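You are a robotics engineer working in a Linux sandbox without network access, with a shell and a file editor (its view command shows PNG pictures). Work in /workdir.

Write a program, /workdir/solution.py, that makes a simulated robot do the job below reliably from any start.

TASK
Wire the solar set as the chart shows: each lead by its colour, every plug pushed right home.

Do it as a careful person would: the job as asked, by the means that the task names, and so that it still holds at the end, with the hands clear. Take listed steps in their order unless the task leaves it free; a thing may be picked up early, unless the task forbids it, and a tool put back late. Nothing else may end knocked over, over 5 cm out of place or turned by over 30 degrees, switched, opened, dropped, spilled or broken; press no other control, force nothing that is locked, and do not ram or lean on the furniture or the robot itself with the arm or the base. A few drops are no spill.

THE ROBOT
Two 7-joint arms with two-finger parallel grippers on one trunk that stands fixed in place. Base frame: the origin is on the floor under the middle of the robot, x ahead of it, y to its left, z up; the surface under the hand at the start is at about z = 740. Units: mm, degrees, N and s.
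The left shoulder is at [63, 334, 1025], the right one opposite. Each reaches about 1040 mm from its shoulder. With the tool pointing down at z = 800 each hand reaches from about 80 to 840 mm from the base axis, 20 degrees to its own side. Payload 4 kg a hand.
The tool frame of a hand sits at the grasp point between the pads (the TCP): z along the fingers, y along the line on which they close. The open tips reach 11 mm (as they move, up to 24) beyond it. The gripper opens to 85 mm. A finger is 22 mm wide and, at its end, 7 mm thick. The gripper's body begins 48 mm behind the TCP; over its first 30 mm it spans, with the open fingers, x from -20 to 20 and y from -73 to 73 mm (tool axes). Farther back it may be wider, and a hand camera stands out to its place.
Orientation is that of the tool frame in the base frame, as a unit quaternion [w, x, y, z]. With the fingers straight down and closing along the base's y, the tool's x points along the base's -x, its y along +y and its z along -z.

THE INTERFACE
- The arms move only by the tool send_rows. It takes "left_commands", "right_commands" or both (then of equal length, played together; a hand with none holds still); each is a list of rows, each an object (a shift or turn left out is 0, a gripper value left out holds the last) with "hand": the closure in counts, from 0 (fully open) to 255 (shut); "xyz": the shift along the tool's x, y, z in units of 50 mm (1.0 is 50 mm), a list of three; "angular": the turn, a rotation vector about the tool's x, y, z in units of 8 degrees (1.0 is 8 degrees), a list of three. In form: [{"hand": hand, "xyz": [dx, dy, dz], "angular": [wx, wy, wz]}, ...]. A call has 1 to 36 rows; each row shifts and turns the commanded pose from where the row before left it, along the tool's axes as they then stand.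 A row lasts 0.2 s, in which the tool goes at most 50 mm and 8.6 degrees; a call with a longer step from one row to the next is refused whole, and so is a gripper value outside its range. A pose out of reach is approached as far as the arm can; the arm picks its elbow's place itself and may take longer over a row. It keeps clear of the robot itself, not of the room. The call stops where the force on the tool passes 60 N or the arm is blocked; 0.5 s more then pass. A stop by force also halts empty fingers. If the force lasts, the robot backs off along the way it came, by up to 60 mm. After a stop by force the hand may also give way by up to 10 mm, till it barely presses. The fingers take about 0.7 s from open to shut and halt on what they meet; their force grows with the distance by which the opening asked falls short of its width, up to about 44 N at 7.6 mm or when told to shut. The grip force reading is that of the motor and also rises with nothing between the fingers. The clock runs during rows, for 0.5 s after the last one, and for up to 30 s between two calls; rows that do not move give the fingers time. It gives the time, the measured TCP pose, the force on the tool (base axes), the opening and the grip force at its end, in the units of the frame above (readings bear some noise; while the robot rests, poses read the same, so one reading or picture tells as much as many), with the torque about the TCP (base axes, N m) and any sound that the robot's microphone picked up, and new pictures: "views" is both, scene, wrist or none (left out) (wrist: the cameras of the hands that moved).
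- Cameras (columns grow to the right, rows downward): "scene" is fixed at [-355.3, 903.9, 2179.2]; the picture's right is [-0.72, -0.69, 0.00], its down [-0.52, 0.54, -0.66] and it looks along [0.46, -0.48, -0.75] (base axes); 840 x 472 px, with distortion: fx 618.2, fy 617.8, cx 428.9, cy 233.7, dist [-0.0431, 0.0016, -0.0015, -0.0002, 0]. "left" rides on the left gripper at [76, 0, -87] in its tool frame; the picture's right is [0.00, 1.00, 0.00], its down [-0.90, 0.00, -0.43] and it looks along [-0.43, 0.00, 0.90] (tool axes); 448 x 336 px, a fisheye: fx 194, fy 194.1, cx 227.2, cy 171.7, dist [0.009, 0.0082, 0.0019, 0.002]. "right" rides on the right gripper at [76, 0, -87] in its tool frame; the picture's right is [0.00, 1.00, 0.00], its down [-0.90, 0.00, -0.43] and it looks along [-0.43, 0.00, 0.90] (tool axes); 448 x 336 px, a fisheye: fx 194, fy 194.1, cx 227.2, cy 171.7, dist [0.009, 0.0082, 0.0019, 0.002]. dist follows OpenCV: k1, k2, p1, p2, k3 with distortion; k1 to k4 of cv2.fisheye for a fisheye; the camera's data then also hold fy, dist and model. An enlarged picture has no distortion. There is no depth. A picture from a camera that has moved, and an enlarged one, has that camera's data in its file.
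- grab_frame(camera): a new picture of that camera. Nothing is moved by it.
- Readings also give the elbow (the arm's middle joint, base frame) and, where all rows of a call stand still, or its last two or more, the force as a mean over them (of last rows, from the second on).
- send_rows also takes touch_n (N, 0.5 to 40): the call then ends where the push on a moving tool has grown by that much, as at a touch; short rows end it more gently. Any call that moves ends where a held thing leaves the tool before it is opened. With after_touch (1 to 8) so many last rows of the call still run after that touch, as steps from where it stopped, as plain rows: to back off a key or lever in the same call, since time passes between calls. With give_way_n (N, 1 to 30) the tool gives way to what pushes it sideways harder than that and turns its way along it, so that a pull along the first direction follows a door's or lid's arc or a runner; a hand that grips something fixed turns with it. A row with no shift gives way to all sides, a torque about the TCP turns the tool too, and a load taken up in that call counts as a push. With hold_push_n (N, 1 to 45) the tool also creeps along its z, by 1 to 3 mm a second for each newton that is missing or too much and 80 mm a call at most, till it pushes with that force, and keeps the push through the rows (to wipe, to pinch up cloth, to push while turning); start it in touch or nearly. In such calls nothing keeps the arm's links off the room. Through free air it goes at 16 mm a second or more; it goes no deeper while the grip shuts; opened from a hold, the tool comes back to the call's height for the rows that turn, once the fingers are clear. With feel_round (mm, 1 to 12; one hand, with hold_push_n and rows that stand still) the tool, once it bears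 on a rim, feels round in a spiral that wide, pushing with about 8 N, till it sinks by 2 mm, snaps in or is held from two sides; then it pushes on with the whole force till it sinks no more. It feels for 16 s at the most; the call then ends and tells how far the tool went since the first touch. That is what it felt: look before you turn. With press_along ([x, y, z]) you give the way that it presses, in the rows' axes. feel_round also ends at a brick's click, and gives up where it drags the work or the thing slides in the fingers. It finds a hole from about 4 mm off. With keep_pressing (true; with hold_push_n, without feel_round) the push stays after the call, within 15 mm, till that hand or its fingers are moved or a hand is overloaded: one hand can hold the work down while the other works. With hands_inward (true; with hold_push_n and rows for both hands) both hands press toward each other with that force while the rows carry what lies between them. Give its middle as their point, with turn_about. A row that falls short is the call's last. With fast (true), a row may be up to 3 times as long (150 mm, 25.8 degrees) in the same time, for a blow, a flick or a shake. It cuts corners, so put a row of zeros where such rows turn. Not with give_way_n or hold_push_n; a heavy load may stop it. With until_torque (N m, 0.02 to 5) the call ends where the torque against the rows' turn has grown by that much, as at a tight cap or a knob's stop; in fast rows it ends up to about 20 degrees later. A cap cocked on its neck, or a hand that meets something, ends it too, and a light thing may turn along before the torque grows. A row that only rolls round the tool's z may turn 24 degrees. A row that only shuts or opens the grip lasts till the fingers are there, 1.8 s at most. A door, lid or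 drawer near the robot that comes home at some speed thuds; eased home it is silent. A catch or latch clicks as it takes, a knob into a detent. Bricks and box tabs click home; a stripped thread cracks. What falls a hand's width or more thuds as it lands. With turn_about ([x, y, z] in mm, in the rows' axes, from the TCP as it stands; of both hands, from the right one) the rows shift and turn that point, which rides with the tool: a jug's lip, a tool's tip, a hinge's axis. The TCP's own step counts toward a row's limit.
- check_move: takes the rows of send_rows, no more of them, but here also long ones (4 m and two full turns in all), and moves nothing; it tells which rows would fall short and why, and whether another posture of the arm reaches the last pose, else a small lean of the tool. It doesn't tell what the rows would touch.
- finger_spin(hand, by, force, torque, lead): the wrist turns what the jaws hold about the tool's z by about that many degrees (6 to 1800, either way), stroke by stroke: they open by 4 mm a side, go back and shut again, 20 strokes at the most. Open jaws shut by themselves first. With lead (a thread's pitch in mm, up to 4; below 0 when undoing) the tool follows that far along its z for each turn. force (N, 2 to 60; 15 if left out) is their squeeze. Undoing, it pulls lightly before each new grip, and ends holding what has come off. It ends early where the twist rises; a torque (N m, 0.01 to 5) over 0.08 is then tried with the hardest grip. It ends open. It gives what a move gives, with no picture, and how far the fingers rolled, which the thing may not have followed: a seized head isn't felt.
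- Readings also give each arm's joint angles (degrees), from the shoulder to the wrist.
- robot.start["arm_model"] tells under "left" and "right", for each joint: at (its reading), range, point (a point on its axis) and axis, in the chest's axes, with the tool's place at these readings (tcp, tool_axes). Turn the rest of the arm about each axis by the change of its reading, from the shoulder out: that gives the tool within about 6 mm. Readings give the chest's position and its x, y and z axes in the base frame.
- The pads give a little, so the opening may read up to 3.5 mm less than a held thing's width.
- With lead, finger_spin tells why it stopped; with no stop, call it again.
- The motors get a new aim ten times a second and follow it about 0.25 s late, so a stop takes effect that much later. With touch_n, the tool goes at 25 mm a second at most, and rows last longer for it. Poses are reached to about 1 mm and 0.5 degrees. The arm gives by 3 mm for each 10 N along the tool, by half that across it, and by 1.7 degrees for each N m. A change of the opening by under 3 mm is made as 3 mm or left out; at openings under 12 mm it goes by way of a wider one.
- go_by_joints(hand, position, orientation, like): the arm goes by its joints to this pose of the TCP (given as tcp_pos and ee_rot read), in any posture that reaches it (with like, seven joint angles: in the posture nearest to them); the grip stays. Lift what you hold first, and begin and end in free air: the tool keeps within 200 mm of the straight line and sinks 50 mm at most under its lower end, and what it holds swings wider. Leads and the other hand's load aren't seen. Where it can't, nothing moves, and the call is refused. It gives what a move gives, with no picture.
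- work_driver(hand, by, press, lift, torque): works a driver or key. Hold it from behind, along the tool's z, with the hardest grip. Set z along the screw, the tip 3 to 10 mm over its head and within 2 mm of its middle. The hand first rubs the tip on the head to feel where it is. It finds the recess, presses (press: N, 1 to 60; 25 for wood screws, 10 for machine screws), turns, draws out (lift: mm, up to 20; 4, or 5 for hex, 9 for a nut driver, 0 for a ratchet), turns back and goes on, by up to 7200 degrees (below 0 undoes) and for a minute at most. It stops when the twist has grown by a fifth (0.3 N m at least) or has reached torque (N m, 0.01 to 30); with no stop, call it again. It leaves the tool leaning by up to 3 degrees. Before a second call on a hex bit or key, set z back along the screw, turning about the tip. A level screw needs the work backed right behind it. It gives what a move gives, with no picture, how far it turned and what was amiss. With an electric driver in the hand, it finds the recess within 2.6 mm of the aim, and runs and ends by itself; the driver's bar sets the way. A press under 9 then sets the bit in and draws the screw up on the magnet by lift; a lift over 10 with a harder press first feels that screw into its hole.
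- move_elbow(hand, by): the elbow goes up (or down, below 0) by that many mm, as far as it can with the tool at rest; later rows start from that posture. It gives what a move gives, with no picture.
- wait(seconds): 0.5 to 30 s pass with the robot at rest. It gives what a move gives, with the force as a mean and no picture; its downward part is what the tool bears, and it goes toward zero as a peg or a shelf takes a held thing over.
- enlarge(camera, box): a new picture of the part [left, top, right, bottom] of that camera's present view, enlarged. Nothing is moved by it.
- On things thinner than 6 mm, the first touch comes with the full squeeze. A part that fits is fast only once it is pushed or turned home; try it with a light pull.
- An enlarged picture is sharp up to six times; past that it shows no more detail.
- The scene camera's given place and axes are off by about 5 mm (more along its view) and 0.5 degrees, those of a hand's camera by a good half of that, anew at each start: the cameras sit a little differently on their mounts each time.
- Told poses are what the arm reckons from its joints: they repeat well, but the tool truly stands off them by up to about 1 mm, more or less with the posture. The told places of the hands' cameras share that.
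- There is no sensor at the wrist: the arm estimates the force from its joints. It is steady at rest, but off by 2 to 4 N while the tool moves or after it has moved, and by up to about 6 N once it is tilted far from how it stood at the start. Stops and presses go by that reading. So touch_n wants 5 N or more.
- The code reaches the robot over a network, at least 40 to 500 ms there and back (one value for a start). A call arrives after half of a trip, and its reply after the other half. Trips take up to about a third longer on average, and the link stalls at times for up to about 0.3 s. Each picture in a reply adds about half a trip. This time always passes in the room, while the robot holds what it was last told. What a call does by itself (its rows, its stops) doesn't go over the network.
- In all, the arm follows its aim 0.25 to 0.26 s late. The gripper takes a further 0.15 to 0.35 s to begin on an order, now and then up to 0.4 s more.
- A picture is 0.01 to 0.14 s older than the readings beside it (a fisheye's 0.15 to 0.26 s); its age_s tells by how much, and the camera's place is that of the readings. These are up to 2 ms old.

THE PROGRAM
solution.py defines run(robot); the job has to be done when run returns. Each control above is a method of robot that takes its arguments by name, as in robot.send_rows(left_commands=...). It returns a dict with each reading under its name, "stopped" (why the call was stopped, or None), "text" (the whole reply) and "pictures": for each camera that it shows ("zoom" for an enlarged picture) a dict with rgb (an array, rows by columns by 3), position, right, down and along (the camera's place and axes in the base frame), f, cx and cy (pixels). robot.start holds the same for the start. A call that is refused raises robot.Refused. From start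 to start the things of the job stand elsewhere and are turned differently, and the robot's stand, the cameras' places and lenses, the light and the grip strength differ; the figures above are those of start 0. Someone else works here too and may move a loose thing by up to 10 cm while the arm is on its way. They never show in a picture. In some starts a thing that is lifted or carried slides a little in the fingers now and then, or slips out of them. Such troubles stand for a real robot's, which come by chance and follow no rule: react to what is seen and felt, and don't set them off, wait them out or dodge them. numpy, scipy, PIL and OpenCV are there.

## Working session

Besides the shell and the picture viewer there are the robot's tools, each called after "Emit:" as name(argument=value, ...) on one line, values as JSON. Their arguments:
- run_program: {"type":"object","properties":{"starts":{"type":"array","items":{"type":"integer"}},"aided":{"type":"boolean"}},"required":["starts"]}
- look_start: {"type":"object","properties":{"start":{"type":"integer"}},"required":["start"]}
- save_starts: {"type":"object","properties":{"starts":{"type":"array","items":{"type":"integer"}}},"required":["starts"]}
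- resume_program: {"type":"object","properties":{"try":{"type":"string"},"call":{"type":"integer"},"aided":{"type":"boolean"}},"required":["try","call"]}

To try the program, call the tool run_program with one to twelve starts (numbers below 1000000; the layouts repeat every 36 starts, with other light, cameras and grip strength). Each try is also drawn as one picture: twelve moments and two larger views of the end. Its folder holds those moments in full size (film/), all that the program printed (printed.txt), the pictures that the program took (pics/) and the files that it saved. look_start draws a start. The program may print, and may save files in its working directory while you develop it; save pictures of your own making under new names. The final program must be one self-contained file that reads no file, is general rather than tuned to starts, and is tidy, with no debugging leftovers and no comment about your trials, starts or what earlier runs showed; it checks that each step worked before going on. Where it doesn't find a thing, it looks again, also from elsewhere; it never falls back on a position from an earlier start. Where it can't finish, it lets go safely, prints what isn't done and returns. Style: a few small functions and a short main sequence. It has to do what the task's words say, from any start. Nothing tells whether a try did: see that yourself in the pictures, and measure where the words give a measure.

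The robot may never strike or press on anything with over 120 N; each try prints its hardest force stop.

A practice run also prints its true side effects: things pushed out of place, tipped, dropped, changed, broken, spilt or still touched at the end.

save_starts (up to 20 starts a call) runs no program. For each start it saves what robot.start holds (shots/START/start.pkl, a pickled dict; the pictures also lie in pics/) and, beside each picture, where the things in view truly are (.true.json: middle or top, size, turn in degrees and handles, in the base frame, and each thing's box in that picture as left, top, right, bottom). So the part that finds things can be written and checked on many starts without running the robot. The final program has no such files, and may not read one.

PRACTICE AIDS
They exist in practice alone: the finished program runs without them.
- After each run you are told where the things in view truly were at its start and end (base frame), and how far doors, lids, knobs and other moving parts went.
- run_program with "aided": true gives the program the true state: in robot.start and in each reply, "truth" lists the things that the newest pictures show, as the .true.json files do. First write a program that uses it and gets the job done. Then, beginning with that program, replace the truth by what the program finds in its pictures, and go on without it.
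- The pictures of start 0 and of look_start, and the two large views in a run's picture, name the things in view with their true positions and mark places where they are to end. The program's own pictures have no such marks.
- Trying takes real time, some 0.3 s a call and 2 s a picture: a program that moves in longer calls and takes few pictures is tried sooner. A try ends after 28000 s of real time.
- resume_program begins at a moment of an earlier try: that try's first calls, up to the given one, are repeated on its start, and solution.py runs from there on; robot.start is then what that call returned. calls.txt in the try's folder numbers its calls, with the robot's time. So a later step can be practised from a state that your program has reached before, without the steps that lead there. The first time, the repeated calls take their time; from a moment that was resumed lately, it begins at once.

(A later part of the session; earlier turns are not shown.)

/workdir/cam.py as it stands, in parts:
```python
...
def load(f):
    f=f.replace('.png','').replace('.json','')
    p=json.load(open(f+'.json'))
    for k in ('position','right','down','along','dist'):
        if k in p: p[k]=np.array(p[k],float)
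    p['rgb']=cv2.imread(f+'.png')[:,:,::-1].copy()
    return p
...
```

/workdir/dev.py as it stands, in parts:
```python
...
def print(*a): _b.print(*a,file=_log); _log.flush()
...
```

View /workdir/tmp/a.png

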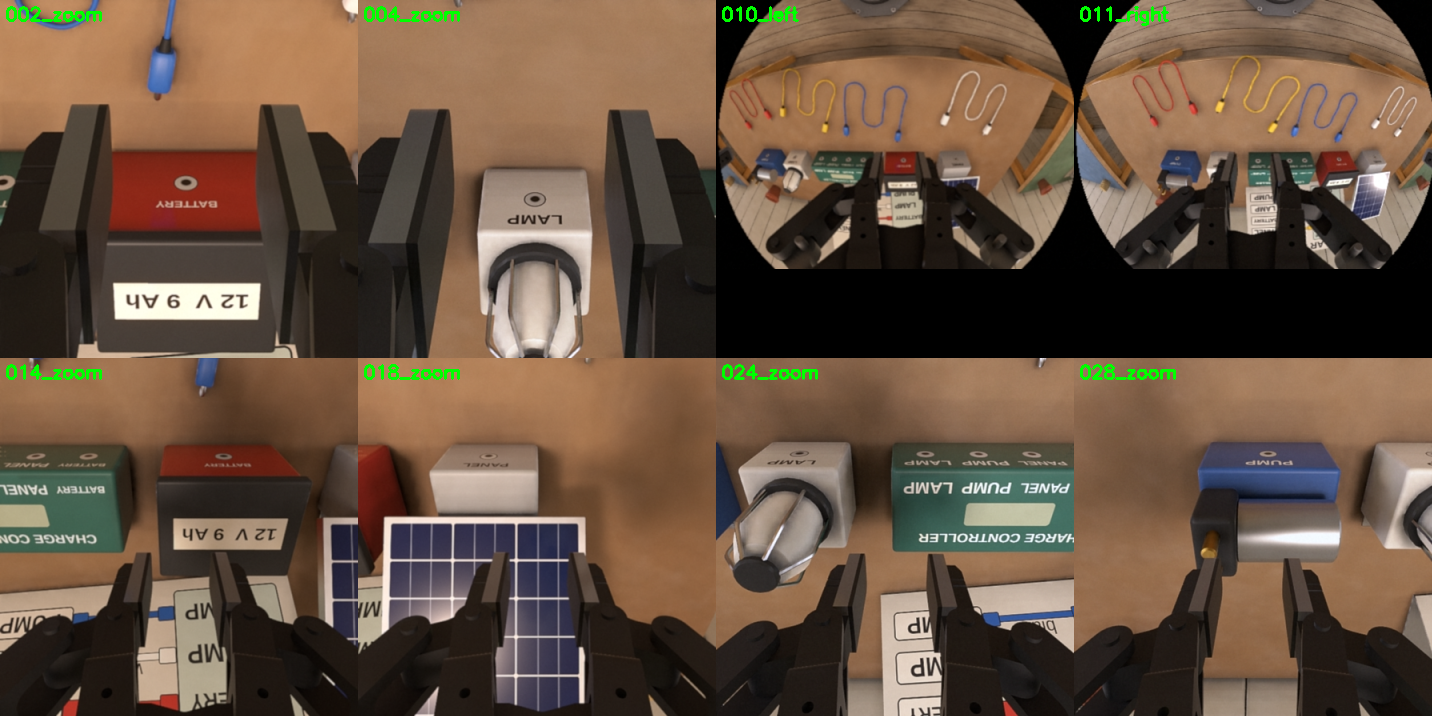

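```bash
cd /workdir && ls && cat core.py && cat dev.py
```

```text
base.py
cam.py
core.py
dev.py
fit.py
pics
ring.py
runs
sheet.py
shots
solution.py
start0
tmp
"""Wire the solar set: eight plugs into eight sockets, found with the hand cameras."""
from dataclasses import dataclass
from itertools import product

import cv2
import numpy as np
from scipy.ndimage import map_coordinates, maximum_filter
from scipy.optimize import minimize
from scipy.spatial.transform import Rotation

# ---- What the chart and the labels say ----
CHART = {"PANEL": "yellow", "BATTERY": "red", "LAMP": "white", "PUMP": "blue"}
PORTS = ("BATTERY", "PANEL", "PUMP", "LAMP")  # on the controller, from left to right

# ---- Sizes (mm) ----
TABLE = 740.0
SOCKET_Z = TABLE + 40
HOUSINGS = {"PANEL": (47, 80), "BATTERY": (60, 115), "LAMP": (41, 190), "PUMP": (60, 155),
            "CONTROLLER": (30, 76)}  # half the width about a socket, height
PLUG_HALF, BODY_END, PIN_END = 8.0, 15.0, 24.0  # from the middle of a plug
OPEN, SHUT = 170, 255  # gripper counts; OPEN is about 28 mm
PITCH = 25.0  # the fingers lean forward, which keeps the hand clear of the housings
X, Y, Z = np.eye(3)


class Trouble(Exception):
    """A step did not work."""


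# ---- Geometry ----

def turn(axis, degrees):
    return Rotation.from_rotvec(np.radians(degrees) * axis).as_matrix()


def tool_axes(yaw=0.0, pitch=0.0):
    """Fingers down, leaning by pitch toward the heading yaw; the camera is behind them."""
    return turn(Z, yaw) @ turn(Y, -pitch) @ np.diag([-1.0, 1.0, -1.0])


def circle(n):
    angles = np.linspace(0, 2 * np.pi, n, endpoint=False)
    return np.stack([np.zeros(n), np.cos(angles), np.sin(angles)], axis=1)


def plug_shape():
    """Corners of a plug's body and of its dark sleeve; x runs toward the pin."""
    square = np.sign(circle(16)) * np.abs(circle(16)) ** 0.43
    body = [s * X + r * square for s, r in ((15, 7), (13, 8), (-12, 8), (-15, 6))]
    sleeve = [s * X + r * circle(12) for s, r in ((-15, 4.2), (-24, 3.0))]
    return np.vstack(body), np.vstack(sleeve)


BODY, SLEEVE = plug_shape()


@dataclass
class Plug:
    colour: str
    middle: np.ndarray
    yaw: float
    score: float


@dataclass
class Socket:
    name: str
    housing: str
    place: np.ndarray
    filled: bool = False

    @property
    def colour(self):
        return CHART[self.name]


# ---- Pictures ----

def ramp(value, low, high):
    return np.clip((value - low) / (high - low), 0, 1)


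class View:
    """A picture with its camera, sampled at points in space."""

    def __init__(self, picture, position):
        self.data, self.position = picture, position
        self.axes = np.array([picture["right"], picture["down"], picture["along"]])
        self.log = np.log(picture["rgb"].astype(np.float32) + 8)

    def project(self, points):
        x, y, z = np.moveaxis((points - self.position) @ self.axes.T, -1, 0)
        if self.data.get("model") == "fisheye":
            radius = np.hypot(x, y) + 1e-9
            angle = np.arctan2(radius, z)
            scale = angle * np.polyval([*self.data["dist"][::-1], 1], angle ** 2) / radius
        else:
            scale = 1 / np.maximum(z, 1e-3)
        f = self.data["f"]
        return np.stack([self.data["cx"] + f * x * scale,
                         self.data["cy"] + self.data.get("fy", f) * y * scale], axis=-1)

    def at(self, image, points):
        return sample(image, self.project(points))

    def colours(self, table):
        """How much each pixel (0 to 1) is of each colour, judged against the table's colour."""
        r, g, b = np.moveaxis(cv2.GaussianBlur(self.log, (0, 0), 0.6) - table, -1, 0)
        red, blue, light = r - g, b - g, (r + g + b) / 3
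        cool = blue - red
        return {"red": ramp(red, 0.2, 0.5) * ramp(blue, -0.3, -0.1),
                "yellow": ramp(-blue - red, 0.15, 0.45) * ramp(-cool, -0.1, 0.1),
                "blue": ramp(cool, 0.7, 1.0) * ramp(blue, 0.25, 0.45),
                "green": ramp(-red, 0.45, 0.6) * ramp(-blue, -0.4, -0.25),
                "white": ramp(cool, 0.15, 0.35) * ramp(-cool, -1.0, -0.75) * ramp(light, -0.4, -0.1),
                "dark": ramp(-light, 0.3, 0.9)}


def sample(image, pixels):
    where = [pixels[..., 1], pixels[..., 0]]
    if image.ndim == 2:
        return map_coordinates(image, where, order=1)
    return np.stack([map_coordinates(image[..., c], where, order=1) for c in range(3)], axis=-1)


def grid(xs, ys, z):
    x, y = np.meshgrid(xs, ys, indexing="ij")
    return np.stack([x, y, np.full(x.shape, z)], axis=-1)


def peaks(image, size, least):
    return [tuple(p) for p in np.argwhere((image == maximum_filter(image, size)) & (image > least))]


def outline(pixels, n=48):
    """Points spread along the convex outline of the pixels, and the outward normals there."""
    hull = cv2.convexHull(pixels.astype(np.float32))[:, 0].astype(float)
    sides = np.roll(hull, -1, axis=0) - hull
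    lengths = np.linalg.norm(sides, axis=1)
    ends = np.cumsum(lengths)
    way = (np.arange(n) + 0.5) * ends[-1] / n
    side = np.searchsorted(ends, way)
    along = sides[side] / lengths[side, None]
    points = hull[side] + along * (way - ends[side] + lengths[side])[:, None]
    return points, along[:, ::-1] * [1, -1]


def contrast(view, shapes, gap):
    """How well the outlines of shapes, as (corners, map of their colour), lie on edges."""
    total = 0.0
    for corners, inside in shapes:
        points, out = outline(view.project(corners))
        step = sample(view.log, points - gap * out) - sample(view.log, points + gap * out)
        step = np.tanh(1.5 * np.linalg.norm(step, axis=1))
        total += np.mean(step * sample(inside, points - (gap + 1) * out))
    return total / len(shapes)


def fit(view, shapes_at, guesses, steps, gaps):
    """The parameters, and their score, with which shapes_at() fits the picture best."""
    best = max(guesses, key=lambda p: contrast(view, shapes_at(np.asarray(p, float)), gaps[0]))
    for gap in gaps:
        simplex = np.vstack([best, best + np.diag(steps) * gap / gaps[0]])
        found = minimize(lambda p: -contrast(view, shapes_at(p), gap), best, method="Nelder-Mead",
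                         options={"initial_simplex": simplex, "xatol": 0.02, "fatol": 1e-4})
        best = found.x
    return best, -found.fun


# ---- The hands ----

class Hand:
    """One arm with its camera. Both hands share the dict of the latest readings."""

    def __init__(self, robot, side, readings):
        self.robot, self.side, self.readings = robot, side, readings
        self.sign = 1 if side == "left" else -1
        self.shoulder = np.add(robot.start["arm_model"][side]["point"][1], readings["chest position"])
        self.camera = robot.start["pictures"][side]
        self.mount = self.axes.T @ (self.camera["position"] - self.place)
        self.optics = np.array([self.camera[k] for k in ("right", "down", "along")]) @ self.axes
        self.table = None

    def read(self, name):
        return np.array(self.readings[f"{self.side}_{name}"], float)

    @property
    def place(self):
        return self.read("tcp_pos")

    @property
    def axes(self):
        return Rotation.from_quat(np.roll(self.read("ee_rot"), -1)).as_matrix()

    def rows(self, poses, step=np.inf, swing=np.inf):
        place, axes, rows = self.place, self.axes, []
        for goal, goal_axes in poses:
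            spin = Rotation.from_matrix(axes.T @ goal_axes).as_rotvec(degrees=True)
            n = 1 + int(max(np.linalg.norm(goal - place) / step, np.linalg.norm(spin) / swing))
            for i in range(n):
                now = axes @ turn(spin, i / n)
                rows.append({"xyz": list(now.T @ (goal - place) / n / 50), "angular": list(spin / n / 8)})
            place, axes = goal, goal_axes
        return rows

    def send(self, rows, **options):
        for i in range(0, len(rows), 36):
            reply = self.robot.send_rows(**{f"{self.side}_commands": rows[i:i + 36]}, **options)
            self.readings.update(reply)
            if reply["stopped"]:
                break
        return reply

    def reaches(self, *poses):
        reply = self.robot.check_move(**{f"{self.side}_commands": self.rows(poses)})
        return "fall short" not in reply["text"]

    def move(self, *poses, step=40.0):
        """Go through the poses in straight lines and come to rest at the last."""
        reply = self.send(self.rows(poses, step, 8.0) + [{}])
        if not reply["stopped"] and np.linalg.norm(self.place - poses[-1][0]) > 2:
            reply = self.send(self.rows(poses[-1:], step, 8.0) + [{}])
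        if reply["stopped"] or np.linalg.norm(self.place - poses[-1][0]) > 5:
            raise Trouble(f"the {self.side} hand fell short ({reply['stopped']})")

    def travel(self, place, axes):
        """Go to a pose high over the table, in another posture if the joints call for it."""
        if not self.reaches((place, axes)):
            quaternion = np.roll(Rotation.from_matrix(axes).as_quat(), 1)
            try:
                self.readings.update(self.robot.go_by_joints(
                    hand=self.side, position=list(place), orientation=list(quaternion)))
            except self.robot.Refused as refusal:
                raise Trouble(f"the {self.side} hand is out of reach") from refusal
        self.move((place, axes))

    def grip(self, counts):
        self.send([{"hand": counts}, {}])
        return float(self.read("opening"))

    def look(self, point=None, size=90):
        """A picture of the hand's camera: the whole view, or enlarged about a point."""
        position = self.place + self.axes @ self.mount
        if point is None:
            return View(self.robot.grab_frame(camera=self.side)["pictures"][self.side], position)
        lens = dict(self.camera, **dict(zip(("right", "down", "along"), self.optics @ self.axes.T)))
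        u, v = View(lens, position).project(point)
        box = [int(u - size / 2), int(v - size / 2), int(u + size / 2), int(v + size / 2)]
        return View(self.robot.enlarge(camera=self.side, box=box)["pictures"]["zoom"], position)

    def camera_at(self, position, axes):
        """The pose of the hand that puts its camera at that position."""
        return position - axes @ self.mount, axes


def calibrate(hand):
    """Find where the camera truly sits on the hand, from the look of the two finger pads."""
    half = hand.grip(OPEN) / 2
    view = hand.look(hand.place + hand.axes @ [10, 0, 5])
    pads = [np.array([[10.0, side * (half + y), z] for y in (0.9, 6.2) for z in (-12.5, 22.0)])
            for side in (1, -1)]
    pads = [hand.place + pad @ hand.axes.T for pad in pads]
    grey = view.log.mean(axis=2)
    level = np.median(view.at(grey, np.array([pad.mean(axis=0) for pad in pads])))
    anything = np.ones_like(grey)
    guesses = [g @ view.axes for g in product(np.arange(-6, 6.1), np.arange(-6, 6.1, 1.5), (-3, 0, 3))]
    shift, score = fit(view, lambda p: [(pad - p, anything) for pad in pads], guesses, [1, 1, 1], (4, 1.5))
    print("CAL", hand.side, half, (hand.mount + hand.axes.T @ shift).round(2), round(score, 2))
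    hand.mount = hand.mount + hand.axes.T @ shift


# ---- Finding things ----

def find_controller(hands):
    """The foot of the green controller's front, at its middle."""
    for x, y in ((400, 130), (460, 220), (340, 220)):
        for hand in hands:
            hand.travel(np.array([x, hand.sign * y, 1020.0]), tool_axes(0, 15))
        found = []
        for hand in hands:
            view = hand.look()
            near = view.at(view.log, grid(np.arange(x + 20, x + 130, 5), hand.sign * y + np.arange(-200, 200, 5), TABLE))
            hand.table = np.median(near, axis=(0, 1))
            points = grid(np.arange(400, 900, 2), np.arange(-400, 400, 2), TABLE)
            green = view.at(view.colours(hand.table)["green"], points) > 0.5
            count, labels, stats, _ = cv2.connectedComponentsWithStats(green.astype(np.uint8))
            if count > 1 and stats[1:, 4].max() > 1000:
                blob = points[labels == 1 + stats[1:, 4].argmax()]
                foot = blob[blob[:, 0] < blob[:, 0].min() + 20]
                found.append([np.percentile(foot[:, 0], 10), np.mean(foot[:, 1]), TABLE])
        if found:
            return np.mean(found, axis=0)
    raise Trouble("no controller in sight")


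def lookouts(hands, origin, shift=(0, 0, 0)):
    """Bring the cameras to four places along the table in turn, and park each hand after."""
    for hand in hands:
        for side in (125, 375):
            hand.travel(*hand.camera_at(origin + [-170, hand.sign * side, 290] + shift, tool_axes(0, 7)))
            yield hand
        park(hand, origin)


def park(hand, origin):
    hand.travel(origin + [-200, hand.sign * 520, 260], tool_axes(0, 7))


def rings_in(view, table, origin):
    """Sockets in a picture, each as (place, colour of its housing): a pale ring round a hole."""
    points = grid(origin[0] + np.arange(-25, 25.0), view.position[1] + np.arange(-170, 170, 0.5), SOCKET_Z)
    grey = view.log.mean(axis=2)
    hole = np.mean([view.at(grey, points + d) for d in circle(3)], axis=0)
    ring = np.array([view.at(grey, points + d) for d in 4.9 * circle(10)])
    score = (ring.mean(axis=0) - 1.5 * ring.std(axis=0) - hole) * (hole > 1)
    colours = view.colours(table)
    for peak in peaks(score, (51, 61), 0.9):
        around = {c: view.at(colours[c], points[peak] + 12 * circle(12)).mean() for c in ("red", "blue", "green")}
        colour = max(around, key=around.get)
        yield points[peak], colour if around[colour] > 0.4 else "pale"


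def find_sockets(hands, origin):
    seen = []
    for shift in ((0, 0, 0), (-30, 60, -50), (-30, -60, -50)):
        for hand in lookouts(hands, origin, shift):
            view = hand.look(np.array([origin[0], hand.place[1], SOCKET_Z]), 200)
            for place, colour in rings_in(view, hand.table, origin):
                if all(abs(place[1] - other[1]) > 20 for other, _ in seen):
                    seen.append((place, colour))
        seen.sort(key=lambda ring: -ring[0][1])
        print("RINGS", origin.round(), [(p.round(1).tolist(), c) for p, c in seen])
        of = {c: [p for p, colour in seen if colour == c] for c in ("green", "red", "blue", "pale")}
        if [len(places) for places in of.values()] == [4, 1, 1, 2]:
            loads = zip(("BATTERY", "PUMP", "PANEL", "LAMP"), of["red"] + of["blue"] + of["pale"])
            return ([Socket(name, "CONTROLLER", place) for name, place in zip(PORTS, of["green"])]
                    + [Socket(name, name, place) for name, place in loads])
    raise Trouble("not all sockets are in sight")


def plugs_in(view, table, colour, xs, ys):
    """Loose plugs of a colour on that part of the table, the best first."""
    colours = view.colours(table)
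    own, dark = colours[colour], colours["dark"]
    points = grid(xs, ys, TABLE + PLUG_HALF + 2)
    pitch = xs[1] - xs[0]
    filled = cv2.GaussianBlur(view.at(own, points), (0, 0), 5 / pitch)
    body = grid([-11, -5, 0, 5, 11], [-5, 0, 5], 2).reshape(-1, 3)
    beside = np.array([[x, y, 0] for x in (-12, 0, 12) for y in (-16, 16)] + [[27, y, 0] for y in (-5, 5)])
    sleeve, cable = np.array([[-19, 0, 1], [-22, 0, 1]]), np.array([[-28, 0, 0], [-32, 0, -1]])
    yaws = np.arange(-180, 180, 7.5)
    turns = np.array([turn(Z, yaw) for yaw in yaws])
    found = []
    for peak in peaks(filled, int(20 / pitch), 0.55):
        middles = points[peak] + grid(np.arange(-6, 7, 1.5), np.arange(-6, 7, 1.5), -2).reshape(-1, 3)

        def mean(image, spots):
            return view.at(image, middles[:, None, None] + spots @ turns.transpose(0, 2, 1)).mean(axis=-1)

        score = (mean(own, body) - mean(own, beside)
                 + 0.3 * (mean(dark, sleeve) - mean(own, sleeve) + mean(own, cable)))
        i, j = np.unravel_index(score.argmax(), score.shape)
        found.append(Plug(colour, middles[i], yaws[j], score[i, j]))
    return sorted((plug for plug in found if plug.score > 0.75), key=lambda plug: -plug.score)


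def hidden(view, point, sockets):
    """Whether the line of sight to a point of the table meets a housing or a seated plug."""
    line = point + np.linspace(0, 0.5, 60)[:, None] * (view.position - point)
    seated = [s.place - 18 * X for s in sockets if s.filled]
    return in_housing(line, sockets, 0).any() or any(
        (np.abs(line - middle) < [26, 13, 10]).all(axis=1).any() for middle in seated)


def in_housing(points, sockets, margin):
    inside = np.zeros(len(points), bool)
    for socket in sockets:
        half, height = HOUSINGS[socket.housing]
        x, y, _ = (points - socket.place).T
        inside |= (x > -margin) & (abs(y) < half + margin) & (points[:, 2] < TABLE + height + margin)
    return inside


def find_plugs(hands, origin, sockets, shift=(0, 0, 0)):
    found = []
    for hand in lookouts(hands, origin, shift):
        view = hand.look()
        xs, ys = origin[0] + np.arange(-320, 70, 2), view.position[1] + np.arange(-300, 300, 2)
        for colour in {s.colour for s in sockets if not s.filled}:
            for plug in plugs_in(view, hand.table, colour, xs, ys):
                if not hidden(view, plug.middle, sockets):
                    plug.score -= abs(plug.middle[1] - view.position[1]) / 1500
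                    found.append(plug)
    plugs = []
    for plug in sorted(found, key=lambda plug: -plug.score):
        same = [other for other in plugs if other.colour == plug.colour]
        wanted = sum(s.colour == plug.colour and not s.filled for s in sockets)
        if len(same) < wanted and all(np.linalg.norm(plug.middle - o.middle) > 15 for o in same):
            plugs.append(plug)
    return plugs


def plug_outlines(view, table, colour):
    colours = view.colours(table)
    return lambda middle, axes: [(middle + BODY @ axes.T, colours[colour])] * 2 + [
        (middle + SLEEVE @ axes.T, colours["dark"])]


def look_closely(hand, plug, pitch):
    """The plug's place again, seen down the line on which the fingers will come."""
    axes = tool_axes(plug.yaw, pitch)
    hand.travel(*hand.camera_at(plug.middle - 260 * axes[:, 2], axes))
    view = hand.look(plug.middle, 100)
    around = np.arange(-50, 50, 1.5)
    near = plugs_in(view, hand.table, plug.colour, plug.middle[0] + around, plug.middle[1] + around)
    if not near:
        raise Trouble(f"the {plug.colour} plug is not where it was")
    near = min(near, key=lambda other: np.linalg.norm(other.middle - plug.middle))
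    outlines = plug_outlines(view, hand.table, plug.colour)
    (dx, dy, yaw), score = fit(view, lambda p: outlines(near.middle + [p[0], p[1], 0], turn(Z, p[2])),
                               [(0, 0, near.yaw)], [1.5, 1.5, 5], (4, 1.5))
    print("CLOSE", (near.middle + [dx, dy, 0]).round(1), round(yaw, 1), round(score, 2), round(near.score, 2))
    return Plug(plug.colour, near.middle + [dx, dy, 0], yaw, score)


# ---- Picking and plugging ----

def hold_offset(pitch):
    """From a level plug's middle to the TCP: behind its front, the finger tips just off the table."""
    lean = np.radians(pitch)
    return np.array([-1 - 24 * np.sin(lean), 0, 24 * np.cos(lean) + 11 * np.sin(lean) + 2 - PLUG_HALF])


def holding(middle, plug_axes, pitch):
    """The pose of the hand that holds a plug so."""
    return middle + plug_axes @ hold_offset(pitch), plug_axes @ tool_axes(0, pitch)


def stretch(hand, pose):
    place, axes = pose
    return np.linalg.norm(place - 310 * axes[:, 2] - hand.shoulder)


def roll_for(hand, socket, pitch):
    """The least roll about the round pin with which the hand reaches the socket, or None."""
    for roll in (0, 10, 20, 30):
        axes = turn(X, -hand.sign * roll)
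        if stretch(hand, holding(socket.place, axes, pitch)) < 700:
            return axes
    return None


def pick(hand, plug, pitch):
    plug = look_closely(hand, plug, pitch)
    place, axes = holding(plug.middle, turn(Z, plug.yaw), pitch)
    hand.move((place - 100 * axes[:, 2], axes), (place - 25 * axes[:, 2], axes))
    reply = hand.send(hand.rows([(place, axes)], 5) + [{}], touch_n=10)
    opening = hand.grip(SHUT)
    print("PICK", hand.place - place, reply["stopped"], opening)
    hand.move((place - 60 * axes[:, 2], axes), step=20)
    if not 13 < hand.read("opening") < 20:
        raise Trouble(f"the {plug.colour} plug is not in the fingers")


def held_plug(hand, view, colour, pitch):
    """The middle and the axes of the plug in the fingers."""
    level = hand.axes @ tool_axes(0, pitch).T
    middle = hand.place - level @ hold_offset(pitch)
    outlines = plug_outlines(view, hand.table, colour)

    def pose(p):
        return middle + level @ [p[0], 0, p[1]], level @ turn(Y, p[2])

    guesses = list(product(np.arange(-10, 10.1, 2), np.arange(-8, 8.1, 1), np.arange(-24, 25, 8)))
    slide, score = fit(view, lambda p: outlines(*pose(p)), guesses, [1, 1, 4], (5, 2))
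    print("HELD", slide.round(1), round(score, 2))
    return pose(slide)


def ring_place(view, guess):
    grey = view.log.mean(axis=2)
    level = np.median(view.at(grey, guess + 4 * circle(8)))
    dark = ramp(level - grey, 0.2, 0.6)
    anything = np.ones_like(grey)
    guesses = list(product([0], np.arange(-4, 4.1, 0.5), np.arange(-4, 4.1, 0.5)))
    shift, score = fit(view, lambda p: [(guess + p + 2.9 * circle(24), dark), (guess + p + 6.8 * circle(24), 1 - dark)],
                       guesses, [0.5, 0.5, 0.5], (3, 1.5))
    print("RING", (guess + shift).round(1), shift.round(1), round(score, 2))
    return guess + shift


def push_home(hand, gap):
    """Push straight ahead till the plug snaps in; then take the load off the arm."""
    start, axes, rest = hand.place, hand.axes, hand.read("ft_force")
    sent, snapped = 0.0, False
    for advance in [gap + 8] + [4] * 8:
        rows = [{"xyz": list(axes.T @ X * 2 / 50)}] * round(advance / 2)
        reply = hand.send(rows + [{}, {}])
        sent += 2 * len(rows)
        push, depth = (rest - hand.read("ft_force"))[0], hand.place[0] - start[0] - gap
        print("   push", round(push, 1), round(depth, 1), "snap" in reply["text"], (hand.place - start).round(1)[1:], (hand.read("ft_force") - rest).round(1)[1:])
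        if snapped or reply["stopped"] or push > 48:
            break
        snapped = "snap" in reply["text"]
    if not reply["stopped"]:
        hand.send([{"xyz": list(axes.T @ (hand.place - start - sent * X) / 3 / 50)}] * 3 + [{}])
    return snapped


def plug_in(hand, socket, pitch):
    level = roll_for(hand, socket, pitch)
    hand.move(holding(socket.place + [-150, 0, 50], level, pitch),
              holding(socket.place + [-90, 0, 15], level, pitch), step=25)
    hand.move(holding(socket.place - (PIN_END + 22) * X, level, pitch), step=15)
    if hand.read("opening") < 13:
        raise Trouble(f"the {socket.colour} plug slipped out")
    view = hand.look(socket.place - 40 * X)
    middle, axes = held_plug(hand, view, socket.colour, pitch)
    ring = ring_place(view, socket.place)
    carry = level @ axes.T
    goal = (ring - (PIN_END + 4) * X + carry @ (hand.place - middle), carry @ hand.axes)
    hand.move(goal, step=8)
    socket.filled = push_home(hand, ring[0] - PIN_END - (hand.place + carry @ (middle - goal[0]) * 0)[0] + (goal[0][0] - ring[0] + PIN_END + 4))
    if not socket.filled:
        hand.move((hand.place - 40 * X, hand.axes), step=8)
        raise Trouble("no snap")


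def let_go(hand):
    hand.grip(OPEN)
    up = hand.place - 50 * hand.axes[:, 2]
    hand.move((up, hand.axes), (np.array([up[0] - 40, up[1], TABLE + 200]), hand.axes), step=25)


def next_job(hands, plugs, sockets):
    jobs = []
    begun = {s.colour for s in sockets if s.filled}
    order = ["blue", "yellow", "white", "red"]
    for plug, socket, hand in product(plugs, sockets, hands):
        if socket.filled or socket.colour != plug.colour or roll_for(hand, socket, PITCH) is None:
            continue
        reach = stretch(hand, holding(plug.middle, turn(Z, plug.yaw), PITCH))
        mates = [p.middle[1] for p in plugs if p.colour == plug.colour]
        free = [s.place[1] for s in sockets if s.colour == plug.colour and not s.filled]
        crossed = (plug.middle[1] == max(mates)) != (socket.place[1] == max(free))
        if reach < 720:
            jobs.append(((order.index(plug.colour), crossed, socket.housing != "CONTROLLER", reach + stretch(hand, holding(socket.place, np.eye(3), PITCH))), hand, plug, socket))
    if not jobs:
        raise Trouble("no plug in reach")
    return min(jobs, key=lambda job: job[0])[1:]


def run(robot):
    readings = dict(robot.start)
    hands = [Hand(robot, side, readings) for side in ("left", "right")]
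    for hand in hands:
        calibrate(hand)
    origin = find_controller(hands)
    sockets = find_sockets(hands, origin)
    origin[0] = np.median([s.place[0] for s in sockets])
    for _ in range(11):
        if all(s.filled for s in sockets):
            break
        hand = None
        try:
            plugs = find_plugs(hands, origin, sockets)
            print("PLUGS", [(p.colour[0], *p.middle[:2].round().astype(int).tolist(), int(p.yaw), round(float(p.score), 2)) for p in plugs])
            hand, plug, socket = next_job(hands, plugs, sockets)
            print("JOB", hand.side, plug.colour, plug.middle, socket.name, socket.housing, readings["t"])
            pick(hand, plug, PITCH)
            plug_in(hand, socket, PITCH)
        except Trouble as trouble:
            print("TROUBLE", trouble)
        if hand:
            let_go(hand)
    print("not done:", [(s.name, s.housing) for s in sockets if not s.filled])

# ---- dev ----
import builtins as _b, os as _os
_log=open('log.txt','w')
def print(*a): _b.print(*a,file=_log); _log.flush()
_run=run
def run(robot):
    global _log
    _log=open('log.txt','w')
    np.set_printoptions(suppress=True,precision=1)
    _run(robot)
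```

```bash
cd /workdir && cat cam.py sheet.py && ls runs runs/010_start1 runs/010_start1/pics && cat runs/010_start1/log.txt && cat shots/1/pics/000_scene.true.json | head -80
```

```text
import numpy as np, cv2, json
def load(f):
    f=f.replace('.png','').replace('.json','')
    p=json.load(open(f+'.json'))
    for k in ('position','right','down','along','dist'):
        if k in p: p[k]=np.array(p[k],float)
    p['rgb']=cv2.imread(f+'.png')[:,:,::-1].copy()
    return p
def axes(p): return np.array([p['right'],p['down'],p['along']],float)
def project(p,X):
    X=np.asarray(X,float); c=(X-p['position'])@axes(p).T
    x,y,z=c[...,0],c[...,1],c[...,2]
    m=p.get('model')
    if m=='fisheye':
        r=np.hypot(x,y)+1e-9; t=np.arctan2(r,z); k=p['dist']; t2=t*t
        s=t*(1+t2*(k[0]+t2*(k[1]+t2*(k[2]+t2*k[3]))))/r
        u,v=x*s,y*s
    else:
        z=np.maximum(z,1e-3); u,v=x/z,y/z
        if m=='radial':
            k1,k2,p1,p2,k3=p['dist']; r2=u*u+v*v; g=1+r2*(k1+r2*(k2+r2*k3))
            u,v=u*g+2*p1*u*v+p2*(r2+2*u*u),v*g+p1*(r2+2*v*v)+2*p2*u*v
    return np.stack([p['cx']+p['f']*u,p['cy']+p.get('fy',p['f'])*v],-1)
def ray(p,uv):
    uv=np.asarray(uv,float)
    x=(uv[...,0]-p['cx'])/p['f']; y=(uv[...,1]-p['cy'])/p.get('fy',p['f'])
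    m=p.get('model')
    if m=='fisheye':
        r=np.hypot(x,y)+1e-9; t=r.copy(); k=p['dist']
        for _ in range(12):
            t2=t*t; t=r/(1+t2*(k[0]+t2*(k[1]+t2*(k[2]+t2*k[3]))))
        d=np.stack([x/r*np.sin(t),y/r*np.sin(t),np.cos(t)],-1)
    else:
        if m=='radial':
            k1,k2,p1,p2,k3=p['dist']; u,v=x,y
            for _ in range(10):
                r2=u*u+v*v; g=1+r2*(k1+r2*(k2+r2*k3))
                u,v=(x-2*p1*u*v-p2*(r2+2*u*u))/g,(y-p1*(r2+2*v*v)-2*p2*u*v)/g
            x,y=u,v
        d=np.stack([x,y,np.ones_like(x)],-1); d/=np.linalg.norm(d,axis=-1,keepdims=True)
    return d@axes(p)
def on_z(p,uv,z):
    d=ray(p,uv); t=(z-p['position'][2])/d[...,2]
    return p['position']+d*t[...,None]
def tri(obs):
    A=np.zeros((3,3)); b=np.zeros(3)
    for p,uv in obs:
        d=ray(p,uv); M=np.eye(3)-np.outer(d,d); A+=M; b+=M@p['position']
    X=np.linalg.solve(A,b)
    return X,[np.round(project(p,X)-uv,1) for p,uv in obs]
def ortho(p,z,x0,x1,y0,y1,res):
    xs=np.arange(x1,x0,-res); ys=np.arange(y1,y0,-res)
    X,Y=np.meshgrid(xs,ys,indexing='ij')
    uv=project(p,np.stack([X,Y,np.full_like(X,z)],-1)).astype(np.float32)
    return cv2.remap(p['rgb'],uv[...,0],uv[...,1],cv2.INTER_LINEAR)
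import sys, cv2, numpy as np
def sheet(files, cols, out, scale=1.0, labels=None):
    ims=[cv2.imread(f) if isinstance(f,str) else f for f in files]
    ims=[cv2.resize(i,None,fx=scale,fy=scale,interpolation=cv2.INTER_AREA if scale<1 else cv2.INTER_CUBIC) for i in ims]
    h=max(i.shape[0] for i in ims); w=max(i.shape[1] for i in ims)
    rows=(len(ims)+cols-1)//cols
    S=np.zeros((rows*h,cols*w,3),np.uint8)
    for k,i in enumerate(ims):
        i=i.copy()
        if labels: cv2.putText(i,str(labels[k]),(5,20),0,0.6,(0,255,0),2)
        S[k//cols*h:k//cols*h+i.shape[0],k%cols*w:k%cols*w+i.shape[1]]=i
    cv2.imwrite(out,S)
if __name__=='__main__':
    out=sys.argv[1]; cols=int(sys.argv[2]); sc=float(sys.argv[3]); fs=sys.argv[4:]
    sheet(fs,cols,out,sc,[f.split('/')[-1][:-4] for f in fs])
runs:
002_start1
004_start2
005_start2
006_start2
007_start0
007_start1
007_start10
007_start11
007_start2
007_start3
007_start4
007_start5
007_start6
007_start7
007_start8
007_start9
008_start2
009_start2
010_start1

runs/010_start1:
calls.txt
film
film.png
log.txt
pics
printed.txt
solution.py

runs/010_start1/pics:
000_left.json
000_left.png
000_right.json
000_right.png
000_scene.json
000_scene.png
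002_zoom.json
002_zoom.png
004_zoom.json
004_zoom.png
010_left.json
010_left.png
011_right.json
011_right.png
014_zoom.json
014_zoom.png
018_zoom.json
018_zoom.png
024_zoom.json
024_zoom.png
028_zoom.json
028_zoom.png
034_zoom.json
034_zoom.png
038_zoom.json
038_zoom.png
044_zoom.json
044_zoom.png
047_zoom.json
047_zoom.png
053_zoom.json
053_zoom.png
057_zoom.json
057_zoom.png
063_zoom.json
063_zoom.png
066_zoom.json
066_zoom.png
CAL left 14.05 [ 74.9  -1.4 -88.3] 0.69
CAL right 14.45 [ 77.2   1.1 -87.7] 0.73
RINGS [743. -22. 740.] []
RINGS [743. -22. 740.] [([762.0, -89.1, 780.0], 'green')]
RINGS [743. -22. 740.] [([762.0, -89.1, 780.0], 'green')]
{"time_s": 0.0, "things": [{"name": "yellow lead", "centre": [444.0, -115.0, 743.0], "corners": [[427.0, -30.0, 742.0], [368.0, -156.0, 742.0], [467.0, -210.0, 748.0], [532.0, -74.0, 748.0]], "top_z": 748.0, "box": [360, 240, 434, 305]}, {"name": "yellow plug", "centre": [552.0, -84.0, 748.0], "size": [16.0, 16.0, 48.0], "yaw": -116.0, "tilt": 90, "foot_top_z": [740.0, 756.0], "box": [433, 247, 455, 257]}, {"name": "yellow plug", "centre": [487.0, -219.0, 748.0], "size": [16.0, 16.0, 48.0], "yaw": -116.0, "tilt": 90, "foot_top_z": [740.0, 756.0], "box": [412, 301, 435, 313]}, {"name": "red lead", "centre": [429.0, -386.0, 743.0], "corners": [[471.0, -299.0, 748.0], [365.0, -328.0, 742.0], [394.0, -469.0, 742.0], [507.0, -444.0, 748.0]], "top_z": 748.0, "box": [362, 343, 454, 445]}, {"name": "red plug", "centre": [492.0, -293.0, 748.0], "size": [16.0, 16.0, 48.0], "yaw": -76.0, "tilt": 90, "foot_top_z": [740.0, 756.0], "box": [420, 333, 444, 346]}, {"name": "red plug", "centre": [528.0, -439.0, 748.0], "size": [16.0, 16.0, 48.0], "yaw": -76.0, "tilt": 90, "foot_top_z": [740.0, 756.0], "box": [453, 404, 479, 420]}, {"name": "white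 lead", "centre": [462.0, 347.0, 743.0], "corners": [[424.0, 421.0, 742.0], [394.0, 298.0, 742.0], [507.0, 261.0, 748.0], [538.0, 407.0, 748.0]], "top_z": 748.0, "box": [367, 123, 412, 157]}, {"name": "white plug", "centre": [560.0, 403.0, 748.0], "size": [16.0, 16.0, 48.0], "yaw": -102.0, "tilt": 90, "foot_top_z": [740.0, 756.0], "box": [410, 120, 426, 127]}, {"name": "white plug", "centre": [528.0, 256.0, 748.0], "size": [16.0, 16.0, 48.0], "yaw": -102.0, "tilt": 90, "foot_top_z": [740.0, 756.0], "box": [405, 152, 423, 160]}, {"name": "blue lead", "centre": [492.0, 67.0, 743.0], "corners": [[450.0, 144.0, 742.0], [432.0, 5.0, 742.0], [543.0, -17.0, 748.0], [565.0, 132.0, 748.0]], "top_z": 748.0, "box": [382, 185, 437, 233]}, {"name": "blue plug", "centre": [586.0, 129.0, 748.0], "size": [16.0, 16.0, 48.0], "yaw": -98.0, "tilt": 90, "foot_top_z": [740.0, 756.0], "box": [434, 182, 452, 190]}, {"name": "blue plug", "centre": [564.0, -20.0, 748.0], "size": [16.0, 16.0, 48.0], "yaw": -98.0, "tilt": 90, "foot_top_z": [740.0, 756.0], "box": [434, 226, 455, 235]}]}
```

View /workdir/start0/pics/000_scene.png

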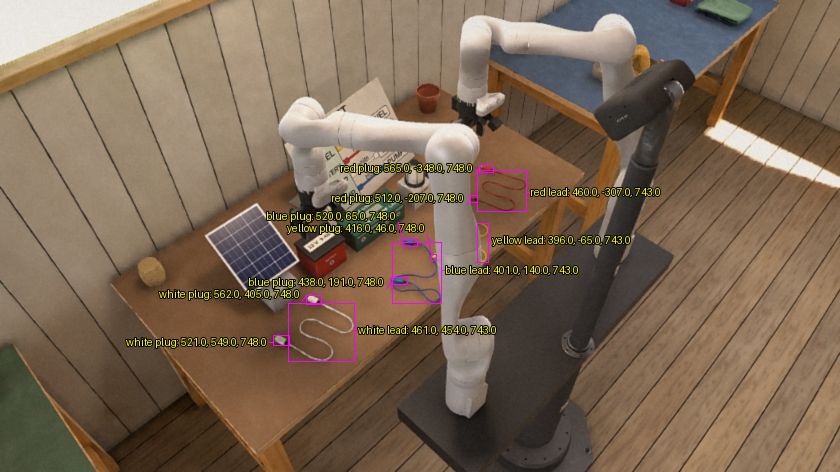

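```bash
cd /workdir && python3 sheet.py tmp/a.png 2 1.6 runs/010_start1/pics/010_left.png runs/010_start1/pics/011_right.png runs/010_start1/pics/002_zoom.png runs/010_start1/pics/004_zoom.png; python3 -c "
import json
for s in (1,):
  for c in ('left','right','scene'):
    d=json.load(open(f'shots/{s}/pics/000_{c}.true.json'))
    print(c,[t['name'] for t in d['things']])
"; cat runs/010_start1/printed.txt | head -30
```

```text
left ['yellow lead', 'yellow plug', 'yellow plug', 'red lead', 'red plug', 'red plug', 'white lead', 'white plug', 'white plug', 'blue lead', 'blue plug', 'blue plug']
right ['yellow lead', 'yellow plug', 'yellow plug', 'red lead', 'red plug', 'red plug', 'white lead', 'white plug', 'white plug', 'blue lead', 'blue plug', 'blue plug']
scene ['yellow lead', 'yellow plug', 'yellow plug', 'red lead', 'red plug', 'red plug', 'white lead', 'white plug', 'white plug', 'blue lead', 'blue plug', 'blue plug']
Traceback (most recent call last):
  File "solution.py", line 587, in run
    _run(robot)
    ~~~~^^^^^^^
  File "solution.py", line 559, in run
    sockets = find_sockets(hands, origin)
  File "solution.py", line 338, in find_sockets
    raise Trouble("not all sockets are in sight")
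<run_path>.Trouble: not all sockets are in sight
```

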